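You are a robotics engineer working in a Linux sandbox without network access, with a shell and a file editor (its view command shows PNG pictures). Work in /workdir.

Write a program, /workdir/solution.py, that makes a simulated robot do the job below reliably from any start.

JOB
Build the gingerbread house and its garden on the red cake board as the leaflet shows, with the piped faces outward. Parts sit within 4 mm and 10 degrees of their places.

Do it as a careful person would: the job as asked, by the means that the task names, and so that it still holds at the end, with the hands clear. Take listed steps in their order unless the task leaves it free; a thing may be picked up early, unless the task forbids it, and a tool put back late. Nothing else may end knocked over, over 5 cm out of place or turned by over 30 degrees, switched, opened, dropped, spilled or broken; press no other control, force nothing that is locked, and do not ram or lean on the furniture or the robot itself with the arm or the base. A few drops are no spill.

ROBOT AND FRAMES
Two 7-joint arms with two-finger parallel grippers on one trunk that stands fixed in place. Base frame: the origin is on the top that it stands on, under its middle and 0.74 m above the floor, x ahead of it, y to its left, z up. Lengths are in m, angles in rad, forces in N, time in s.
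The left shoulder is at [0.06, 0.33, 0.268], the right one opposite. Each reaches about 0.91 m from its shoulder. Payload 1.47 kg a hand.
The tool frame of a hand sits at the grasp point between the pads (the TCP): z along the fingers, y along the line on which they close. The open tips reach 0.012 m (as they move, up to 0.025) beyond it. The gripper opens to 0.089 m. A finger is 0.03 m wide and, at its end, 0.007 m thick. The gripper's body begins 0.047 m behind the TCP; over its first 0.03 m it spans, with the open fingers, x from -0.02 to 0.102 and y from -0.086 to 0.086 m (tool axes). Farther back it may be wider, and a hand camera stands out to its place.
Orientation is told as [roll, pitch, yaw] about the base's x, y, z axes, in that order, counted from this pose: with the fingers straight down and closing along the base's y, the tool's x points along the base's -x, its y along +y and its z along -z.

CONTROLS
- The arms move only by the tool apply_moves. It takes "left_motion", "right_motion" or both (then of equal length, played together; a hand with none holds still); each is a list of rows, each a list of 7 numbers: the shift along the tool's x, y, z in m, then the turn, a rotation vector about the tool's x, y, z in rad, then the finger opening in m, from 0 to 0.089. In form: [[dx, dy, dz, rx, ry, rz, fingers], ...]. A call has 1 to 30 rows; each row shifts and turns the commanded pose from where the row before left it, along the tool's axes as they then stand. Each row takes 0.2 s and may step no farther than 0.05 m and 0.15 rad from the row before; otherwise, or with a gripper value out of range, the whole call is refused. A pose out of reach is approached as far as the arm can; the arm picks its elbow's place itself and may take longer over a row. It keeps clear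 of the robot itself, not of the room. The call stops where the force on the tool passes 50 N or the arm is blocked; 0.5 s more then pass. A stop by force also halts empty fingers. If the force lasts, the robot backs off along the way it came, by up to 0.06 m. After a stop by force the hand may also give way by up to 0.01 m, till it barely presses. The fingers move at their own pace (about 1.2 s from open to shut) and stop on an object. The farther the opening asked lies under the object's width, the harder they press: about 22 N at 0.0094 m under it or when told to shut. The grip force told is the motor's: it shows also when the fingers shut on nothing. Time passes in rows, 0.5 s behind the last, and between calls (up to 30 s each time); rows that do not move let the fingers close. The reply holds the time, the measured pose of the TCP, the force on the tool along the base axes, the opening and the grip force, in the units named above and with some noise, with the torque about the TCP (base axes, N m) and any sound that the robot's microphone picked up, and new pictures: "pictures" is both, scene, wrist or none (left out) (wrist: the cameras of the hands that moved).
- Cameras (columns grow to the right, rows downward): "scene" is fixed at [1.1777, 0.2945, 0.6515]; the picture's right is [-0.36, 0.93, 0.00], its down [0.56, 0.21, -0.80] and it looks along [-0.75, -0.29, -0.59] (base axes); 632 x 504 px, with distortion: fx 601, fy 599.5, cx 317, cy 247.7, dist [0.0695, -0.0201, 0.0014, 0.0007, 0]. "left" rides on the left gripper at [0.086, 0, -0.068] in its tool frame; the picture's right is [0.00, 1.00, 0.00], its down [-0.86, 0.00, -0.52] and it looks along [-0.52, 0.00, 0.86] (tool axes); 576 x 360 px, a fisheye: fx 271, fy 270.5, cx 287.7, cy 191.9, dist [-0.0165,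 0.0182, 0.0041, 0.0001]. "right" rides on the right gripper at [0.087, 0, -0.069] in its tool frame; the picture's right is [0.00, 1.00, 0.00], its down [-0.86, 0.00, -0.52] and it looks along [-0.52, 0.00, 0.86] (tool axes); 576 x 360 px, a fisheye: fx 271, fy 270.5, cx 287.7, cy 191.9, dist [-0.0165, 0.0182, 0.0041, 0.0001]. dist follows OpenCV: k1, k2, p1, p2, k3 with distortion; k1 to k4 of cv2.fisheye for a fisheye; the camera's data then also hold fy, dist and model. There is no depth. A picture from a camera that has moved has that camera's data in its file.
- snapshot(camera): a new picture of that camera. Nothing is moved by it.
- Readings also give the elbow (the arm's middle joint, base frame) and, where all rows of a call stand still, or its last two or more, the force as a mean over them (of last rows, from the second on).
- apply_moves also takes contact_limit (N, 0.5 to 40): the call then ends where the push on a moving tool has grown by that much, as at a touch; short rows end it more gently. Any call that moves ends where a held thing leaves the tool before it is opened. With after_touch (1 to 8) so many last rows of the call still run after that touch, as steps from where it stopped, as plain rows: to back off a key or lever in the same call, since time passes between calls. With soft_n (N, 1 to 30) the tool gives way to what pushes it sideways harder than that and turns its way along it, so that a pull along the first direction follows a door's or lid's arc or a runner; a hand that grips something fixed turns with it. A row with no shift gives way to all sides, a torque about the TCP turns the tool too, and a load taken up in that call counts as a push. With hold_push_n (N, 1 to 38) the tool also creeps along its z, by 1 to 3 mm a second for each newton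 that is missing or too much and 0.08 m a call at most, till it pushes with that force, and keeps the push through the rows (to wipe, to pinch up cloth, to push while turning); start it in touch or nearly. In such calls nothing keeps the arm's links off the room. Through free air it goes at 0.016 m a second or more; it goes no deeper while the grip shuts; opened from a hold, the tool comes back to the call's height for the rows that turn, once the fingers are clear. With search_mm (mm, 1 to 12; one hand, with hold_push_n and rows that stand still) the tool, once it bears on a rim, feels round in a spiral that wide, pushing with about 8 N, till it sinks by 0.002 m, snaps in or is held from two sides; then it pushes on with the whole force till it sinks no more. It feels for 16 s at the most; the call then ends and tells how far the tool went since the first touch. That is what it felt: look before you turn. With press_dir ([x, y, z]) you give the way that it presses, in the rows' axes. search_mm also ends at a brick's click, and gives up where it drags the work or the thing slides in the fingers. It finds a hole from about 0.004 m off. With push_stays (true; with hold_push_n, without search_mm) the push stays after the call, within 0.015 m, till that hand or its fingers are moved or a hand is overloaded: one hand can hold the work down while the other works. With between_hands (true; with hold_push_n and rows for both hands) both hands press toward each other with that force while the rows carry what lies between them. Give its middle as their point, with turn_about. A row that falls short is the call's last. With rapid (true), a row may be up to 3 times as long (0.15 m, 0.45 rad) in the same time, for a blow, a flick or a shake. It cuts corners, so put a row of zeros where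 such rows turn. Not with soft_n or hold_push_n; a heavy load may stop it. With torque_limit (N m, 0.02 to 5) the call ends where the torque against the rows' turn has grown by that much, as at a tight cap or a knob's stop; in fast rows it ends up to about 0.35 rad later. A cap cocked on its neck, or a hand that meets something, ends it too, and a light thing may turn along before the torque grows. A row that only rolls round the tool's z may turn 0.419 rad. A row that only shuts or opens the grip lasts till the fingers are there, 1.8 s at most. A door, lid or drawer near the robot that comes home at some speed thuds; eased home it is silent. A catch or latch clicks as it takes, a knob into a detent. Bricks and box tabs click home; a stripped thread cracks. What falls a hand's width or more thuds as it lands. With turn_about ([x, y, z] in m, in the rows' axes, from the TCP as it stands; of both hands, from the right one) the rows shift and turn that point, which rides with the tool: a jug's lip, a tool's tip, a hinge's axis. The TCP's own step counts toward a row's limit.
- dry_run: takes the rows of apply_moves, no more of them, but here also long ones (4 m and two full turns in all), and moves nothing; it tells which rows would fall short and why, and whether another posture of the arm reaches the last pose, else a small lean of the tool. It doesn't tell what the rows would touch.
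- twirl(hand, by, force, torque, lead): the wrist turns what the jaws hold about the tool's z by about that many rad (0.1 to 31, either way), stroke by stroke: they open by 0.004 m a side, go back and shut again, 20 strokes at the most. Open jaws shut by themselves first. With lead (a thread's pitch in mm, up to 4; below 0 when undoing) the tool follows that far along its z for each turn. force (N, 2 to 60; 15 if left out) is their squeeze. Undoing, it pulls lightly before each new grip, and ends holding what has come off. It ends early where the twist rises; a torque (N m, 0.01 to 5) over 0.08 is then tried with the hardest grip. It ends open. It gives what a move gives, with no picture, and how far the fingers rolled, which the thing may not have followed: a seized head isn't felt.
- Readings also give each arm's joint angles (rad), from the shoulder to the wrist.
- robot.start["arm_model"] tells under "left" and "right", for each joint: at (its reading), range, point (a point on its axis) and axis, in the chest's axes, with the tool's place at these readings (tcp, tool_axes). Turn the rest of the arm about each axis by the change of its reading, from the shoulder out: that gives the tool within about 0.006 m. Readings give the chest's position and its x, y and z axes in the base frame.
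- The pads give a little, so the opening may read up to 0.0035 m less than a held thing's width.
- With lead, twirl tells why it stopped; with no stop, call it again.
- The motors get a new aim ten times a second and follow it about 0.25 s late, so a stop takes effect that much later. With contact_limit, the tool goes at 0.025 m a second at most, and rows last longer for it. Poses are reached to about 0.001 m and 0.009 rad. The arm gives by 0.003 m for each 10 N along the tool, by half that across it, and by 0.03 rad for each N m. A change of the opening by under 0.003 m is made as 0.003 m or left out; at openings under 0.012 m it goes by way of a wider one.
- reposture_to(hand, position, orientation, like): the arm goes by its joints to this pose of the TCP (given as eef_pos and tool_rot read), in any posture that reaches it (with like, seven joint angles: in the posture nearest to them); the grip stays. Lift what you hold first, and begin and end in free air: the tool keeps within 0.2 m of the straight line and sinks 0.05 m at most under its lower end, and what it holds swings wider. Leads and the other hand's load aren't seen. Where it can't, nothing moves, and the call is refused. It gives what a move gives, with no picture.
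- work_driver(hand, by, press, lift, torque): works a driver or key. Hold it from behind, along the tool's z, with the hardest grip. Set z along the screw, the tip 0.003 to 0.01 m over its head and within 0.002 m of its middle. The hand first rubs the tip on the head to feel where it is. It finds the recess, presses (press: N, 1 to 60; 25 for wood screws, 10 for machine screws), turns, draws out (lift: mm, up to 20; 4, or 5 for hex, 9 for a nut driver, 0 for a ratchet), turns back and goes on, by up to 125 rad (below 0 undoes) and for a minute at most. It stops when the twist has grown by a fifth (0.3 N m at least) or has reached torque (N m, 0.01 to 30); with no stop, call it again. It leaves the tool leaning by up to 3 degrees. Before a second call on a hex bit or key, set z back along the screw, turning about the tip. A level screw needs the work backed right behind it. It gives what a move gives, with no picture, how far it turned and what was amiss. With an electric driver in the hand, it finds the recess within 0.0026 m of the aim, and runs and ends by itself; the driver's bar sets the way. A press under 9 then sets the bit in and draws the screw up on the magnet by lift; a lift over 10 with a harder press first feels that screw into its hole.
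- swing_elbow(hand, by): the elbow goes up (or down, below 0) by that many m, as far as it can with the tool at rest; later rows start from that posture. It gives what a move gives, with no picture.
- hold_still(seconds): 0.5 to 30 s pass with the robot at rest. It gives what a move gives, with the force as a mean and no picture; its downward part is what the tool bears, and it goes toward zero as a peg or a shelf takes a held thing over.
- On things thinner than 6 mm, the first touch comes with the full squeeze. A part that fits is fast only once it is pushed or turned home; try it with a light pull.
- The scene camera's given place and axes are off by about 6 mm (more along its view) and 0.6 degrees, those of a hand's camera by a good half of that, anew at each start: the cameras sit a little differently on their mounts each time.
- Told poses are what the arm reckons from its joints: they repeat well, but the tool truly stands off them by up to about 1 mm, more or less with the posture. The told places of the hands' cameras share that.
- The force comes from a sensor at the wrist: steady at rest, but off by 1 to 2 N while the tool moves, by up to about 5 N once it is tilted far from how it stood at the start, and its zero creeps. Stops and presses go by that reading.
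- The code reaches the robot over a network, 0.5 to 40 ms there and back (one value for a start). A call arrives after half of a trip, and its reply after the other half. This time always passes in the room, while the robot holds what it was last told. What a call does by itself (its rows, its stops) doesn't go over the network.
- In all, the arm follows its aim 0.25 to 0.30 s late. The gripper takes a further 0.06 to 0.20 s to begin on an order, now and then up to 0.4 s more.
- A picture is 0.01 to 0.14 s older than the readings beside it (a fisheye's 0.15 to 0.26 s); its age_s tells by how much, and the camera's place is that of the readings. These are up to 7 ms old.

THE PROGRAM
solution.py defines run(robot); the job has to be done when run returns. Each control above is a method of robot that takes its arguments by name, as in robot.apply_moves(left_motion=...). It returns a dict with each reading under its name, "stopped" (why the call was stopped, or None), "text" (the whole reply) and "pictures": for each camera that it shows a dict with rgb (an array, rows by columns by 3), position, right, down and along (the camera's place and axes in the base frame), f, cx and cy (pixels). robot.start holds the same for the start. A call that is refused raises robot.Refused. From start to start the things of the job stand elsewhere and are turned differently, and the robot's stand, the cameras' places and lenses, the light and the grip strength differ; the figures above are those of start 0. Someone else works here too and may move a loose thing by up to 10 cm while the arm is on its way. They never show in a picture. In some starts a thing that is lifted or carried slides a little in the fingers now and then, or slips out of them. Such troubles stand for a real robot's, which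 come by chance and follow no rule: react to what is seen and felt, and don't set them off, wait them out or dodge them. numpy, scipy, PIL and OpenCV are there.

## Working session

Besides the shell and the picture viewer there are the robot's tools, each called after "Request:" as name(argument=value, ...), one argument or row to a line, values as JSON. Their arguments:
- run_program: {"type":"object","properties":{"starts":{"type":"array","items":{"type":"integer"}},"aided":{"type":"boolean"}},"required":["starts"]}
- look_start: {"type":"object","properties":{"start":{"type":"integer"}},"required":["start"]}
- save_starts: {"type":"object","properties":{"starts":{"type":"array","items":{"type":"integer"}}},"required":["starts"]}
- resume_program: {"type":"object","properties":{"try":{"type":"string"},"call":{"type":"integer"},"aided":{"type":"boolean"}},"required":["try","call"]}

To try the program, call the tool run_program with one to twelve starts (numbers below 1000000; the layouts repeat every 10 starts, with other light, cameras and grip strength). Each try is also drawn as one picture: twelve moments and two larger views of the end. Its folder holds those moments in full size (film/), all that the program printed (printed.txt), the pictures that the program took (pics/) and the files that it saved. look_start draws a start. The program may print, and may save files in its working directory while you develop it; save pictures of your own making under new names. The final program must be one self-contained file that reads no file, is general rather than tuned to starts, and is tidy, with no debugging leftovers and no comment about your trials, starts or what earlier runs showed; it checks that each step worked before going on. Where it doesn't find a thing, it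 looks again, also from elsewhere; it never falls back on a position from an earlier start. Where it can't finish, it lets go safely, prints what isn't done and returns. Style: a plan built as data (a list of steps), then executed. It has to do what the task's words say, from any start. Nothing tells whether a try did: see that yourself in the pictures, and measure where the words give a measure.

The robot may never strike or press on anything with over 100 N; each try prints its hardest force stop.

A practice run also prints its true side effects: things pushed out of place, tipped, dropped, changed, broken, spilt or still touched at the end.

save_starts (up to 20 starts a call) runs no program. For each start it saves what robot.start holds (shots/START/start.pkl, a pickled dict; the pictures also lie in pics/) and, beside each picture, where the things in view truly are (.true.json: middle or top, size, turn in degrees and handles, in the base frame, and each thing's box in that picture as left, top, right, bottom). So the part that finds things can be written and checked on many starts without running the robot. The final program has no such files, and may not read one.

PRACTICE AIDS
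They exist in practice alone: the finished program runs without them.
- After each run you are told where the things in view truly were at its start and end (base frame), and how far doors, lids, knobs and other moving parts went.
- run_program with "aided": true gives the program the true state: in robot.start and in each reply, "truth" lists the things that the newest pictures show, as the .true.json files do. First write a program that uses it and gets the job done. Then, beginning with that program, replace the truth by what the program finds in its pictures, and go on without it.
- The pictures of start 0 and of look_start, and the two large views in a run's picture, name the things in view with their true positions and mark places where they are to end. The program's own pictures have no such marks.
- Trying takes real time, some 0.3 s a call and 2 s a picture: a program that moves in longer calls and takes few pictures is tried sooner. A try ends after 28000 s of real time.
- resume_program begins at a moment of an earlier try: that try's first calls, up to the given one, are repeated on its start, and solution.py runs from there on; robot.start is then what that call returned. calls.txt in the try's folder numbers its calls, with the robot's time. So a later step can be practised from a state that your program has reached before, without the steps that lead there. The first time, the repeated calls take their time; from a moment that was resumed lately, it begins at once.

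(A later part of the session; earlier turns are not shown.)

```bash
cd /workdir && grep -h leant runs/032_start86/log.txt | sed 's/  */ /g' | cut -c1-200; Q=1 W=200 ./lr 032_start87 161 195 | grep -v -E 'fit|INSP|wide' | sed 's/ F .* w / w /'; echo; ./lr 032_start92 528 564 | grep -E 'locate|FOUND|move|STEP|PLACED|heard'; for r in runs/02[2-8]_start?7 runs/032_start8[1-3]; do echo $r; sed -n '/STEP door/,/PLACED/p' $r/log.txt | grep -E 'move |apply l' | head -3 | sed 's/  */ /g; s/ F .* w / w /' | cut -c1-200; done
```

```text
[510 878.8] apply l 29 [ 29.3 -49.8 142.5] q [ 0.1 0.8 0.6 1.3 -0.1 1.6 -2.5] F [0.1 0.2 0.1] w 19.0 6.2 {'the left upper arm leant on something, up to 4 N': ''}
[511 879.9] swing l 0 [ 29.5 -50.1 142.6] q [ 0.3 0.7 0.3 1.3 0. 1.6 -2.6] F [ 0.1 -0. 0.5] w 19.0 6.6 {'the left upper arm leant on something, up to 5 N': ''}
161 r 1 [-916.8 -378.2 201.9] q [1. -0.3 -2.7 1.7 -0.2 1.1 0.5] w 88.8 0.0 
162 r 7 [-917. -378.4 242.3] q [0.9 -0.3 -2.6 1.6 -0.2 1.2 0.5] w 88.8 0.1 
163 r 29 [-190. -196.4 146.9] q [2.1 0.6 -2.1 2.6 0.9 1.2 0.8] w 88.8 0.0 
164 swing r 0 [-190.5 -196.7 146.7] q [2.7 0.3 -2.7 2.6 0.6 1. 1.1] w 88.8 0.0 
165 repos r 0 [-190.3 -196.3 147.] q [0.4 -0.3 -0.3 2.6 0.4 0.9 1.3] w 88.8 0.0 
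165 STEP door
166 r 28 [-917.8 -378.6 200.] q [-0.9 0.5 -1. 1.7 0.4 1.2 0.1] w 88.8 0.1 
167 swing r 0 [-917.4 -378.7 200.1] q [-1.2 0.4 -0.6 1.7 0.2 1.1 0.2] w 88.8 0.1 
168 repos r 0 [-918.1 -378.6 200.] q [-1.7 0.3 -0.1 1.7 0. 1.1 0.4] w 88.8 0.1 
169 dry left hand would fall short: row 5, 6 (row 5: the arm would meet the other arm; short by 0.092 m and 0.0 rad; another posture of the arm reaches the last pose)
170 dry left hand would fall short: row 7, 8, 9 (row 7: the arm would meet the other arm; short by 0.092 m and 0.017 rad; another posture of the arm reaches the last pose)
171 r 29 [-190. -194.1 146.] q [-0.6 -0.4 0.7 2.6 0.7 1. 1.] w 88.8 0.1 
172 repos r 0 [-190.3 -193.9 146.2] q [0.4 -0.3 -0.3 2.7 0.4 0.9 1.3] w 88.8 0.0 
173 move left [0. -15.9 37.4 -123.1 123.1 8.6] [0. 0. 0. 0. 0. 0.]
174 repos l 0 [249.8 50.2 169.9] q [0.3 0.3 -0.2 1.8 0.4 1.3 0.7] w 88.4 0.0 
175 l 20 [-339.8 17.4 126.7] q [1. 0.5 0.4 1.7 -0.1 1.1 0.6] w 43.6 0.0 
177 l 8 c3 [-340.8 16.9 91.6] q [1.1 0.5 0.4 1.8 -0.1 1. 0.6] w 43.6 0.1 
179 l 11 c3 [-341.6 25.6 48.6] q [1.1 0.6 0.4 1.8 -0.1 0.9 0.6] w 43.6 0.1 
180 l 1 [-341.5 25.5 48.7] q [1.1 0.6 0.4 1.8 -0.1 0.9 0.6] w 30.0 13.6 
181 l 1 [-341.5 25.5 48.7] q [1.1 0.6 0.4 1.8 -0.1 0.9 0.6] w 30.0 13.9 
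182 l 3 [-341.3 25. 63.2] q [1.1 0.5 0.4 1.8 -0.1 1. 0.6] w 30.0 13.4 
183 l 22 [1.5 -33. 136.3] q [0.6 0.3 0.2 2. -0.1 1.1 -0.] w 30.0 13.1 
185 l 11 c3 [0.4 -34.2 84.1] q [0.6 0.3 0.2 2. -0.1 0.9 0.] w 30.0 13.3 
187 l 11 c4 [0.2 -23.6 68.1] q [0.6 0.3 0.2 2.1 -0.1 0.9 0.] w 30.0 13.2 TOUCH row 11 
188 l 3 [0.3 -23.8 67.9] q [0.6 0.4 0.2 2.1 -0.1 0.9 0.] w 30.0 13.4 
189 l 4 c4 [0.1 -23.6 67.9] q [0.6 0.3 0.2 2.1 -0.1 0.9 0.] w 30.0 13.4 TOUCH row 3 
190 l 3 [-0.1 -23.3 67.1] q [0.6 0.3 0.2 2.1 -0.1 0.9 0.] w 30.0 13.8 
191 l 3 c4 [0.2 -23.7 66.2] q [0.6 0.4 0.2 2.1 -0.1 0.9 0.] w 29.6 13.6 TOUCH row 3 
192 l 3 [0.2 -23.3 62.3] q [0.6 0.4 0.2 2.1 -0.1 0.9 -0.] w 29.6 13.5 
193 l 2 c4 [-0. -22.7 61.3] q [0.6 0.4 0.2 2.1 -0.1 0.8 0.] w 29.6 13.5 
194 BOARD [0.01 -1.03 0. -0. 0. 2.25] (np.float64(0.7853297442799462), 1486)
195 l 1 [-0.1 -21.8 61.3] q [0.6 0.4 0.2 2.1 -0.1 0.8 0.] w 36.0 0.0 

541 STEP front right drop
542 locate 1.1 s 0.9607843137254902 [232.1 -152.2 9.8 0.2 0.9 -49.3]
544 locate 0.0 s 0.96875 [232.1 -151.7 9.8 0.3 1.1 -50.3]
544 FOUND yellow drop [232.1 -151.7 9.8 0.3 1.1 -50.3]
545 move left [0.5 0. 34.6 178.5 0. 23.5] [0. 0. 0. 0. 0. -45.]
564 PLACED front right drop
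runs/022_start37
[119 259.5] move left [ 0. -15.9 37.4 -123.1 123.1 8.6] [0. 0. 0. 0. 0. 0.]
[120 264.8] apply l 20 [-335.5 16.8 129.5] q [ 0.8 0.5 0.7 1.8 -0.3 1.1 0.8] w 44.4 0.0 {'left hand out of reach, approached as far as the arm can': 'row 20 (row 20: the arm would meet the other arm; 
[122 267.9] apply l 8 c3 [-336.9 17.9 92.2] q [ 0.8 0.5 0.7 1.8 -0.3 1. 0.8] w 44.4 0.0 
runs/022_start47
[116 250.8] move left [ 0. -15.9 37.4 -123.1 123.1 8.6] [0. 0. 0. 0. 0. 0.]
[117 256.2] apply l 20 [-335.2 15. 128.4] q [ 0.9 0.5 0.6 1.8 -0.2 1.1 0.7] w 44.1 0.1 {'left hand out of reach, approached as far as the arm can': 'row 20 (row 20: the arm would meet the other arm; s
[119 259.3] apply l 8 c3 [-335.5 17.1 92.5] q [ 0.9 0.5 0.6 1.8 -0.2 1. 0.8] w 44.1 0.0 
runs/023_start37
[122 269.4] move left [ 0. -15.9 37.4 -123.1 123.1 8.6] [0. 0. 0. 0. 0. 0.]
[123 274.8] apply l 20 [-335.9 16.4 129.7] q [ 0.8 0.5 0.7 1.8 -0.3 1.1 0.8] w 44.1 0.1 {'left hand out of reach, approached as far as the arm can': 'row 20 (row 20: the arm would meet the other arm; 
[125 277.9] apply l 8 c3 [-337.8 18.4 91.9] q [ 0.8 0.5 0.7 1.8 -0.3 1. 0.8] w 44.1 0.1 
runs/024_start57
[120 263.6] move left [ 0. -15.9 37.4 -123.1 123.1 8.6] [0. 0. 0. 0. 0. 0.]
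[121 268.8] apply l 20 [-334.9 16.7 131.5] q [ 0.9 0.4 0.6 1.8 -0.2 1.1 0.7] w 43.5 0.0 {'left hand out of reach, approached as far as the arm can': 'row 20 (row 20: the arm would meet the other arm; 
[123 271.8] apply l 8 c3 [-335.5 17.8 93.3] q [ 0.9 0.5 0.6 1.8 -0.2 1. 0.7] w 43.5 0.1 
runs/025_start67
[117 261.2] move left [ 0. -15.9 37.4 -123.1 123.1 8.6] [0. 0. 0. 0. 0. 0.]
[118 266.5] apply l 20 [-335.7 17.9 129.2] q [ 0.9 0.4 0.6 1.8 -0.2 1.1 0.7] w 43.7 0.1 {'left hand out of reach, approached as far as the arm can': 'row 20 (row 20: the arm would meet the other arm; 
[120 269.5] apply l 8 c3 [-335.9 17.8 92.7] q [ 0.9 0.5 0.6 1.8 -0.2 1. 0.7] w 43.7 0.1 
runs/026_start37
runs/027_start37
runs/032_start81
[123 256.7] move left [ 0. -15.9 37.4 -123.1 123.1 8.6] [0. 0. 0. 0. 0. 0.]
[125 263.5] apply l 20 [-339.2 17.8 129.2] q [ 1. 0.4 0.4 1.8 -0.1 1.1 0.6] w 43.7 0.1 
[127 266.6] apply l 8 c3 [-340.5 18. 92.3] q [ 1. 0.5 0.4 1.8 -0.1 1. 0.6] w 43.7 0.0 
runs/032_start83
[121 254.9] move left [ 0. -15.9 37.4 -123.1 123.1 8.6] [0. 0. 0. 0. 0. 0.]
[123 261.8] apply l 20 [-338.3 20.3 129.3] q [ 1. 0.4 0.4 1.8 -0.1 1.1 0.6] w 44.0 0.1 
[125 264.8] apply l 8 c3 [-340.3 17.7 93.1] q [ 1. 0.5 0.4 1.8 -0.1 1. 0.6] w 44.0 0.1 
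```

```bash
cd /workdir && wc -l src/*.py && cat src/f_builder.py
```

```text
  169 src/a_geometry.py
  113 src/b_kit.py
  324 src/c_vision.py
  288 src/d_arms.py
  109 src/e_plan.py
  436 src/f_builder.py
   87 src/z_debug.py
 1526 total
# ---------------------------------------------------------------- building

@dataclass(eq=False)
class Move:
    """One way to bring a part to its goal."""
    arm: Arm
    grip: Grip
    pick: np.ndarray  # the tool in the part's frame
    goal: np.ndarray  # the part's pose in the place's frame


def clear_of(shape, tool, width):
    """The move back along the tool that takes the fingers well clear of a part; the tool is in the part's frame."""
    return shift(z=moved(inv(tool), shape.corners)[:, 2].min() / MM - fingertip(width) - 14)


class Builder:
    def __init__(self, robot):
        self.link = Link(robot)
        self.arms = [Arm(self.link, side) for side in ("left", "right")]
        self.scene_camera = Camera()
        self.board, self.guides = Body(BOARD, np.eye(4)), Body(GUIDES, np.eye(4))
        self.tray, self.racks = Body(TRAY, np.eye(4)), Body(RACKS, np.eye(4))
        self.room = [Body(TABLE, np.eye(4)), Body(LEAFLET, np.eye(4))]
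        self.parts = [Body(shape, shift(x, y, TRAY_TOP)) for shape, x, y, _ in PACKING]
        self.scene = [self.board, self.guides, self.tray, self.racks, *self.room, *self.parts]
        self.placed = {}  # step: part
        self.astray = set()  # parts that have to be looked for

    def other(self, arm):
        return self.arms[arm is self.arms[0]]

    def robot_bodies(self):
        return [body for arm in self.arms for body in (arm.hand, *arm.limbs)]

    # ------------------------------------------------------------ looking

    def photograph(self):
        rows = {f"{arm.side}_motion": arm.rows([arm.aim.pose]) for arm in self.arms}
        pictures = self.link.call("apply_moves", **rows, pictures="both")["pictures"]
        cameras = {arm.side: arm.camera for arm in self.arms} | {"scene": self.scene_camera}
        views = [View(pictures[name], camera, self.robot_bodies()) for name, camera in cameras.items()]
        for arm in self.arms:
            arm.error = np.eye(4)
            if arm.load:
                arm.load.pose = arm.tool @ arm.hold
        return views

    def look(self):
        """Takes pictures and follows the board in them, with all that stands on it."""
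        views, riders = self.photograph(), [self.board, self.guides, *self.placed.values()]
        heading = rotvec(self.board.pose)[2] / DEG
        for reaches in ((6, 3), (12, 6, 3, 3)):
            loose = Unknown(self.board.pose, (5, 5, 0), (0, 0, 2), riders)
            found = fit(views, [self.board, self.guides], self.scene, [loose], reaches)
            if agreement(found, self.guides)[0] > 0.6:
                return views
            motion = board_guess(views, heading + np.arange(-45, 46, 3)) @ inv(self.board.pose)
            for body in riders:
                body.pose = motion @ body.pose
        raise Hitch("the board is not to be seen")

    def measure(self, views, loose, reaches=(6, 4, 3)):
        """Fits the hands against the board, and with them the loose unknowns' parts. Returns the marks."""
        told = [view.told for view in views]
        unknowns = [Unknown(pose(position=arm.tool[:3, 3]), 0.4, 0.05, [arm.load] if arm.load else [], [view])
                    for arm, view in zip(self.arms, views)]
        unknowns.append(Unknown(self.board.pose, 0.3, 0, views=views[2:]))
        parts = [part for unknown in loose for part in unknown.bodies]
        found = fit(views, [self.board, self.guides, *parts], self.scene, unknowns + loose, reaches)
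        for arm, view, before in zip(self.arms, views, told):
            arm.error = view.told @ inv(before) @ arm.error
            if arm.load:
                arm.hold = inv(arm.tool) @ arm.load.pose
        return found

    def look_at(self, part):
        """Measures a part where it rests. Tells how well the pictures bear it out."""
        loose = Unknown(pose(position=part.centre), (3, 3, 0.3), (0.5, 0.5, 2), [part])
        return agreement(self.measure(self.look(), [loose]), part)[0]

    def look_in_hand(self, arm, mate=None, in_doubt=False):
        """Measures how the part sits in the fingers, and how its mate stands if it is to slide onto one.
        It may have slid down, or any way once it has met something."""
        views, part = self.look(), arm.load
        pads = arm.tool @ shift(z=15) @ turn("y", np.arctan2(-arm.tool[2, 0], -arm.tool[2, 2]) / DEG)
        unknowns = [Unknown(pads, 0.15, 0.15, [part])]
        if mate:
            unknowns = [Unknown(pads, (0.5, 0.15, 0.3), (0.15, 1.5, 0.15), [part]),
                        Unknown(mate.pose, (0.5, 0.5, 0), (0.7, 0, 0.3), [mate])]
        best, _ = agreement(self.measure(views, unknowns), part)
        for mm, degrees in [(0.3, 0.8)] + [(3, 5)] * in_doubt:
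            loose = Unknown(pads, (mm, 0.1, 4), (0.1, degrees, 0.1), [part])
            share, count = agreement(fit(views, [part], self.scene, [loose], (16, 10, 6, 4, 3)), part)
            if share > 0.45 and (share - best) * count > 5 and (in_doubt or loose.total[2] > MM):
                best, arm.hold = share, inv(arm.tool) @ part.pose
            part.pose = arm.tool @ arm.hold

    def find(self, part):
        """Looks for a part that is not where it was: from afar, from above the tray if need be, then close by."""
        tilts, last_seen = KINDS[part.shape].tilts, part.pose
        for spot in [None, part.centre, *moved(self.tray.pose, np.array(SEARCH_SPOTS) * MM)]:
            if spot is not None:
                self.hover(spot, 190)
            if locate(self.look(), part, tilts, self.scene) > 0.45:
                self.hover(part.centre, 125)
                if locate(self.look(), part, tilts, self.scene) > 0.55:
                    return True
            part.pose = last_seen
        return False

    def find_kit(self):
        """Finds the board with the scene camera. Tells whether the picture bears it out."""
        view = self.photograph()[2]
        motion = board_guess([view], range(0, 360, 3)) @ inv(self.board.pose)
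        for body in self.scene:
            body.pose = motion @ body.pose
        return agreement(self.calibrate([view], (12, 6, 3)), self.guides)[0] > 0.6

    def survey(self):
        """Finds the kit, and how each camera sits on its mount."""
        if not self.find_kit():
            for arm in self.arms:
                arm.follow(arm.sweep(*(at_least(0.35, tool) for tool in (arm.tool, ASIDE[arm.side]))))
            self.scene_camera = Camera()
            if not self.find_kit():
                raise Hitch("the board is not to be seen")
        self.arms[0].bound = rotvec(self.tray.pose)[2] + SHOULDER_BOUND * DEG
        views = []
        for arm in self.arms:
            self.travel(arm, self.board.pose @ shift(z=130) @ LOOKOUTS[arm.side])
            arm.unwind()
        for arm in self.arms:
            for x, y, heading in SURVEYS[arm.side]:
                self.travel(arm, self.board.pose @ shift(x, y, 135) @ downward(heading))
                views.append(View(arm.pause(pictures="wrist")["pictures"][arm.side], arm.camera, self.robot_bodies()))
            self.park(arm)
        self.calibrate(views + self.photograph(), (20, 12, 6, 3, 3))

    def calibrate(self, views, reaches):
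        cameras = dict.fromkeys(view.camera for view in views)
        unknowns = [Unknown(self.board.pose, (20, 20, 0), (0, 0, 5), self.scene)]
        unknowns += [Unknown(None, 5, 0.6, camera=camera) for camera in cameras]
        unknowns += [Unknown(self.board.pose, 0.4, 0.02, views=[view for view in views if view.camera is camera])
                     for camera in cameras]
        unknowns += [Unknown(view.pose, 0.1, 0.02, views=[view]) for view in views]
        return fit(views, [self.board, self.guides, *self.parts], self.scene, unknowns, reaches)

    # ------------------------------------------------------------ moving

    def strain(self, arm, tool):
        """The arm's own strain, and more as its upper arm sinks toward the leaflet's upper edge."""
        upper_arm = moved(inv(self.tray.pose), along_segment(*arm.skeleton(tool)[:2], 0.01)) / MM
        clearance = norm(upper_arm[:, 1:] - LEAFLET_TOP, axis=1).min() - ARM_RADIUS
        return arm.strain(tool) + (max(0, 16 - clearance) / 8) ** 2

    def route(self, arm, end):
        """Poses across to above the end, at the lowest height that is clear of everything."""
        others = [body for body in self.scene if body is not arm.load] + [self.other(arm).hand]
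        openings = np.linspace(arm.width, arm.opening, 1 + int(abs(arm.width - arm.opening) + 18) // 20)

        def carried(tool):
            load = [Body(arm.load.shape, shift(z=-slid) @ tool @ arm.hold) for slid in (0, 10) if arm.load]
            return load + [Body(hand_shape(round(opening)), tool) for opening in openings]

        for level in np.arange(min(arm.tool[2, 3], end[2, 3]), 0.4, 0.012):
            across = arm.sweep(at_least(level, arm.tool), at_least(level, end))
            if all(gap(body, others, 0.01) >= 0.01
                   for tool in [across[0]] + in_steps(across, 16, 10) for body in carried(tool)):
                return across
        raise Hitch("no free way for the hand")

    def cross(self, arm, end):
        """Goes over everything to above the end. Tells how many mm are left to go down."""
        across = self.route(arm, end)
        if not arm.follow(across, 20 if arm.load else 35):
            raise Hitch("the hand was held up on its way")
        arm.raise_elbow()
        return apart(across[-1], end)[0]

    def travel(self, arm, end):
        if self.cross(arm, end) > 0.5 and not arm.feel([end]):
            raise Hitch("the hand met something on its way down")

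    def approach(self, arm, target):
        """Travels to the pose that target() gives, with a look at the board before going down.
        Tells whether it got there without a touch."""
        for _ in range(3):
            end = target()
            if self.cross(arm, end) > 15:
                self.look()
            if apart(end, target())[0] < 4:
                break
        return arm.feel([target()])

    def berths(self, arm, *busy):
        """Where an arm may wait: first its lookout, unless the other one needs that room to get to these poses."""
        other = self.other(arm)
        taken = np.vstack([other.outline(tool) for tool in (other.tool, *busy)])
        return sorted([self.tray.pose @ LOOKOUTS[arm.side], ASIDE[arm.side]],
                      key=lambda tool: cdist(arm.outline(tool), taken).min() < 0.18)

    def park(self, arm, berth=None):
        berth = self.berths(arm)[0] if berth is None else berth
        if apart(arm.tool, berth)[0] > 10:
            arm.opening = WIDEST
            self.travel(arm, berth)
            arm.unwind()

    def make_room(self, arm, *tools):
        self.park(self.other(arm), self.berths(self.other(arm), *tools)[0])

    def hover(self, point, height):
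        """Brings the camera of the handier arm to look at a point from that height, as far as it gets there."""
        options = [(arm, shift(*point[:2] / MM, height) @ downward(arm.bearing(pose(position=point)) / DEG, lean))
                   for arm in self.arms for lean in (0, 20, 40)]
        arm, tool = min(options, key=lambda option: self.strain(*option))
        if self.strain(arm, tool) > 2:
            return
        while gap(Body(hand_shape(WIDEST), tool), self.scene, 0.03) < 0.03:
            tool = shift(z=10) @ tool
        arm.opening = WIDEST
        with suppress(Hitch):
            self.make_room(arm, tool)
            self.travel(arm, tool)

    # ------------------------------------------------------------ one step

    def effort(self, arm, tool, opening, part):
        """What it costs to have the hand there; infinite where it does not fit."""
        strain, others = self.strain(arm, tool), [body for body in self.scene if body is not part]
        if strain > 2:
            return np.inf
        room = min(gap(Body(hand_shape(round(opening)), tool @ shift(z=-back)), others, 0.004) for back in (0, 15))
        return strain + (0.004 - room) * 100 if room > 0.0003 else np.inf

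    def choose(self, part, step):
        kind, place, options = KINDS[part.shape], self.board.pose @ step.place, []
        for arm, grip in product(self.arms, step.grips or kind.grips):
            picks = [(self.effort(arm, part.pose @ s @ grip.tool, grip.width + 14, part), s) for s in kind.symmetries]
            if min(cost for cost, _ in picks) == np.inf:
                continue
            puts = [(self.effort(arm, place @ step.entry[-1] @ s @ grip.tool, grip.width + 6, part), s)
                    for s in kind.symmetries]
            for (pick_cost, first), (put_cost, last) in product(picks, puts):
                turning = apart(part.pose @ first, place @ last)[1] / 1000
                distance = norm(part.centre - (self.tray.pose @ LOOKOUTS[arm.side])[:3, 3])
                options.append((pick_cost + put_cost + grip.cost + turning + distance / 10,
                                Move(arm, grip, first @ grip.tool, last @ inv(first))))
        moves = [move for cost, move in sorted(options, key=lambda option: option[0])[:8] if cost < np.inf]
        for choice, move in product((0, 1), moves):
            pick, put = part.pose @ move.pick, place @ step.entry[-1] @ move.goal @ move.pick
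            arm, (lifted, above) = move.arm, (at_least(put[2, 3] + 0.08, tool) for tool in (pick, put))
            self.park(self.other(arm), self.berths(self.other(arm), lifted, pick, put)[choice])
            if arm.reaches(arm.sweep(arm.told, lifted, pick, lifted, above, put)):
                return move
        raise Hitch("no hand can bring the part to its place")

    def pick(self, part, move):
        arm, above = move.arm, move.pick @ clear_of(part.shape, move.pick, move.grip.width)
        if apart(arm.tool, self.tray.pose @ LOOKOUTS[arm.side])[0] < 10:
            arm.unwind(part.pose @ move.pick)
        arm.opening = move.grip.width + 14
        if not self.approach(arm, lambda: part.pose @ above) or self.look_at(part) < 0.5:
            raise Hitch("the part is not where it was")
        if not arm.feel([part.pose @ above, part.pose @ move.pick]):
            raise Hitch("the fingers met something")
        kind = KINDS[part.shape]
        if kind.pinch:
            arm.pinch(move.grip.width, kind.squeeze, kind.pinch)
        else:
            arm.grasp(move.grip.width, kind.squeeze)
        if not arm.grips() or abs(arm.width - move.grip.width) > 4:
            raise Hitch("the fingers did not close on the part")
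        hold = inv(arm.tool) @ part.pose
        hold[1, 3] = inv(move.pick)[1, 3]
        arm.load, arm.hold, arm.origin = part, hold, arm.tool
        if not arm.follow([shift(z=14) @ arm.tool], 5):
            raise Hitch("the part did not come along")

    def lower(self, arm, path):
        """Feels along the path; where the part meets a sloping edge, it follows the sideways push.
        Tells whether the part got in between its guides, and whether it met any on the way."""
        steps, unloaded = in_steps(path, 1, 2), arm.reading("contact_force")
        ahead = path
        for touches in range(5):
            arm.feel(ahead, 3, 2.5 if KINDS[arm.load.shape].pinch else 4)
            if not arm.grips():
                raise Hitch("the part left the fingers")
            if apart(arm.tool, steps[-1])[0] < 1.8:
                break
            steps = still_ahead(steps, arm.tool, 2)
            arm.follow([steps[0]] * 3)
            push = arm.reading("contact_force") - unloaded
            if push[2] > 8 or push[2] > 3 and norm(push[:2]) < 0.25 * push[2]:
                break
            nudge = shift(*unit(push[:2]) * min(0.7, 0.4 * norm(push[:2])))
            steps = [nudge @ step for step in steps]
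            ahead = steps[:-1:2] + steps[-1:]
        return apart(arm.tool, steps[-1])[0] < 4, touches > 0

    def put(self, step, move):
        """Sets the part at its place. One that has a mate slides the last bit by itself, for the fingers
        cannot go lower than the mate's top."""
        arm, part, mate = move.arm, move.arm.load, self.placed.get(step.onto)
        lowest, slack = (mate.points[:, 2].max() + (fingertip(arm.width) + 1.5) * MM, 16) if mate else (0, 3)

        def path():
            place = self.board.pose @ step.place
            if mate:
                place[:2, 3] = mate.centre[:2]
            return [place @ offset @ move.goal @ inv(arm.hold) for offset in step.entry]

        for attempt in range(4):
            if apart(arm.tool, path()[0])[0] > 15:
                if not self.approach(arm, lambda: path()[0]):
                    arm.follow([shift(z=14) @ arm.tool], 5)
                self.make_room(arm, path()[-1])
            self.look_in_hand(arm, mate, in_doubt=attempt > 0)
            entry = [at_least(lowest, tool) for tool in path()]
            if apart(arm.tool, entry[0])[0] > 15:
                continue
            seated, touched = self.lower(arm, entry)
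            if touched or KINDS[part.shape].pinch:  # a lightly held part may ride up in the fingers unfelt
                self.look_in_hand(arm, in_doubt=True)
            else:
                self.look()
            if seated and apart(entry[-1], path()[-1])[0] < slack:
                self.release(arm)
                part.pose = self.board.pose @ step.place @ move.goal
                return
            arm.follow([at_least(entry[0][2, 3], arm.tool)], 5)
        raise Hitch("the part does not go in")

    def release(self, arm):
        part, width = arm.load, arm.width
        arm.set_fingers(width + 6.5)
        arm.load = None
        arm.follow([arm.tool @ clear_of(part.shape, inv(arm.hold), width)], 6)

    def put_back(self, arm):
        arm.raise_elbow()
        self.travel(arm, shift(z=30) @ arm.origin)
        self.lower(arm, [arm.tool, arm.origin])
        self.release(arm)

    def set_down(self, arm):
        arm.feel([pose(position=(0, 0, -arm.load.points[:, 2].min())) @ arm.tool])
        self.release(arm)

    def withdraw(self, arm):
        """Gets empty fingers out from among the things."""
        arm.load = None
        arm.set_fingers(max(arm.width, arm.opening) + 8)
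        arm.follow([arm.tool @ shift(z=-40)], 6)

    def in_place(self, part, step):
        middle = pose(position=part.shape.centre)
        home = self.board.pose @ step.place @ middle
        return any((apart(part.pose @ symmetry @ middle, home) < (3.8, 10)).all()
                   for symmetry in KINDS[part.shape].symmetries)

    def inspect(self):
        """Measures all that is built. A part that is not at its place no longer counts as placed."""
        views = self.look()
        homes = {part: part.pose for part in self.placed.values()}
        found = self.measure(views, [Unknown(pose(position=part.centre), 0.15, 0.2, [part]) for part in homes], (3, 3))
        at_home = {part: agreement(found, part)[0] for part in homes}
        found = self.measure(views, [Unknown(pose(position=part.centre), 1.5, 3, [part]) for part in homes], (4, 3, 3))
        for step, part in list(self.placed.items()):
            share, count = agreement(found, part)
            _V.append((step, share, count, _off(self, step)))
            gone = (0.6 - share) * count > 20
            if gone or (share - at_home[part]) * count > 15 and not self.in_place(part, step):
                del self.placed[step]
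                self.astray.add(part)
            else:
                part.pose = homes[part]

    def carry_out(self, step):
        for part in list(self.astray):
            if self.find(part) or part.shape is not step.shape:
                self.astray.remove(part)
            else:
                raise Hitch("the part is nowhere to be seen")
        free = [part for part in self.parts if part.shape is step.shape and part not in self.placed.values()]
        part = min(free, key=lambda body: round(norm(body.centre - (self.board.pose @ step.place)[:3, 3]), 2))
        if self.in_place(part, step):
            self.placed[step] = part
            return
        move = self.choose(part, step)
        self.astray.add(part)
        self.pick(part, move)
        self.put(step, move)
        self.astray.remove(part)
        self.placed[step] = part
        self.park(move.arm)
        self.park(self.other(move.arm))
        self.inspect()

    def clear_hands(self):
        """Leaves both hands empty and away from the work, whatever they were at."""
        for arm in sorted(self.arms, key=lambda arm: arm.tool[2, 3]):
            for way_out in (self.put_back, self.set_down):
                with suppress(Hitch):
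                    if arm.load and arm.grips():
                        way_out(arm)
            with suppress(Hitch):
                self.withdraw(arm)
                self.park(arm)

    def build(self, plan):
        """Takes the steps in their order. Before each, and at the end, it mends what has come undone."""
        tries = dict.fromkeys(plan, TRIES)
        for step in plan + plan[-1:]:
            for due in plan[:plan.index(step) + 1]:
                while due not in self.placed and tries[due]:
                    tries[due] -= 1
                    try:
                        self.carry_out(due)
                    except Hitch as hitch:
                        print(f"{due.name}: {hitch}")
                        self.clear_hands()
            if step not in self.placed:
                return


def run(robot):
    builder = Builder(robot)
    try:
        builder.survey()
        builder.build(PLAN)
    except Hitch as hitch:
        print(hitch)
    undone = [step.name for step in PLAN if step not in builder.placed]
    print("Not done: " + ", ".join(undone) if undone else "The house and its garden are built.")
```

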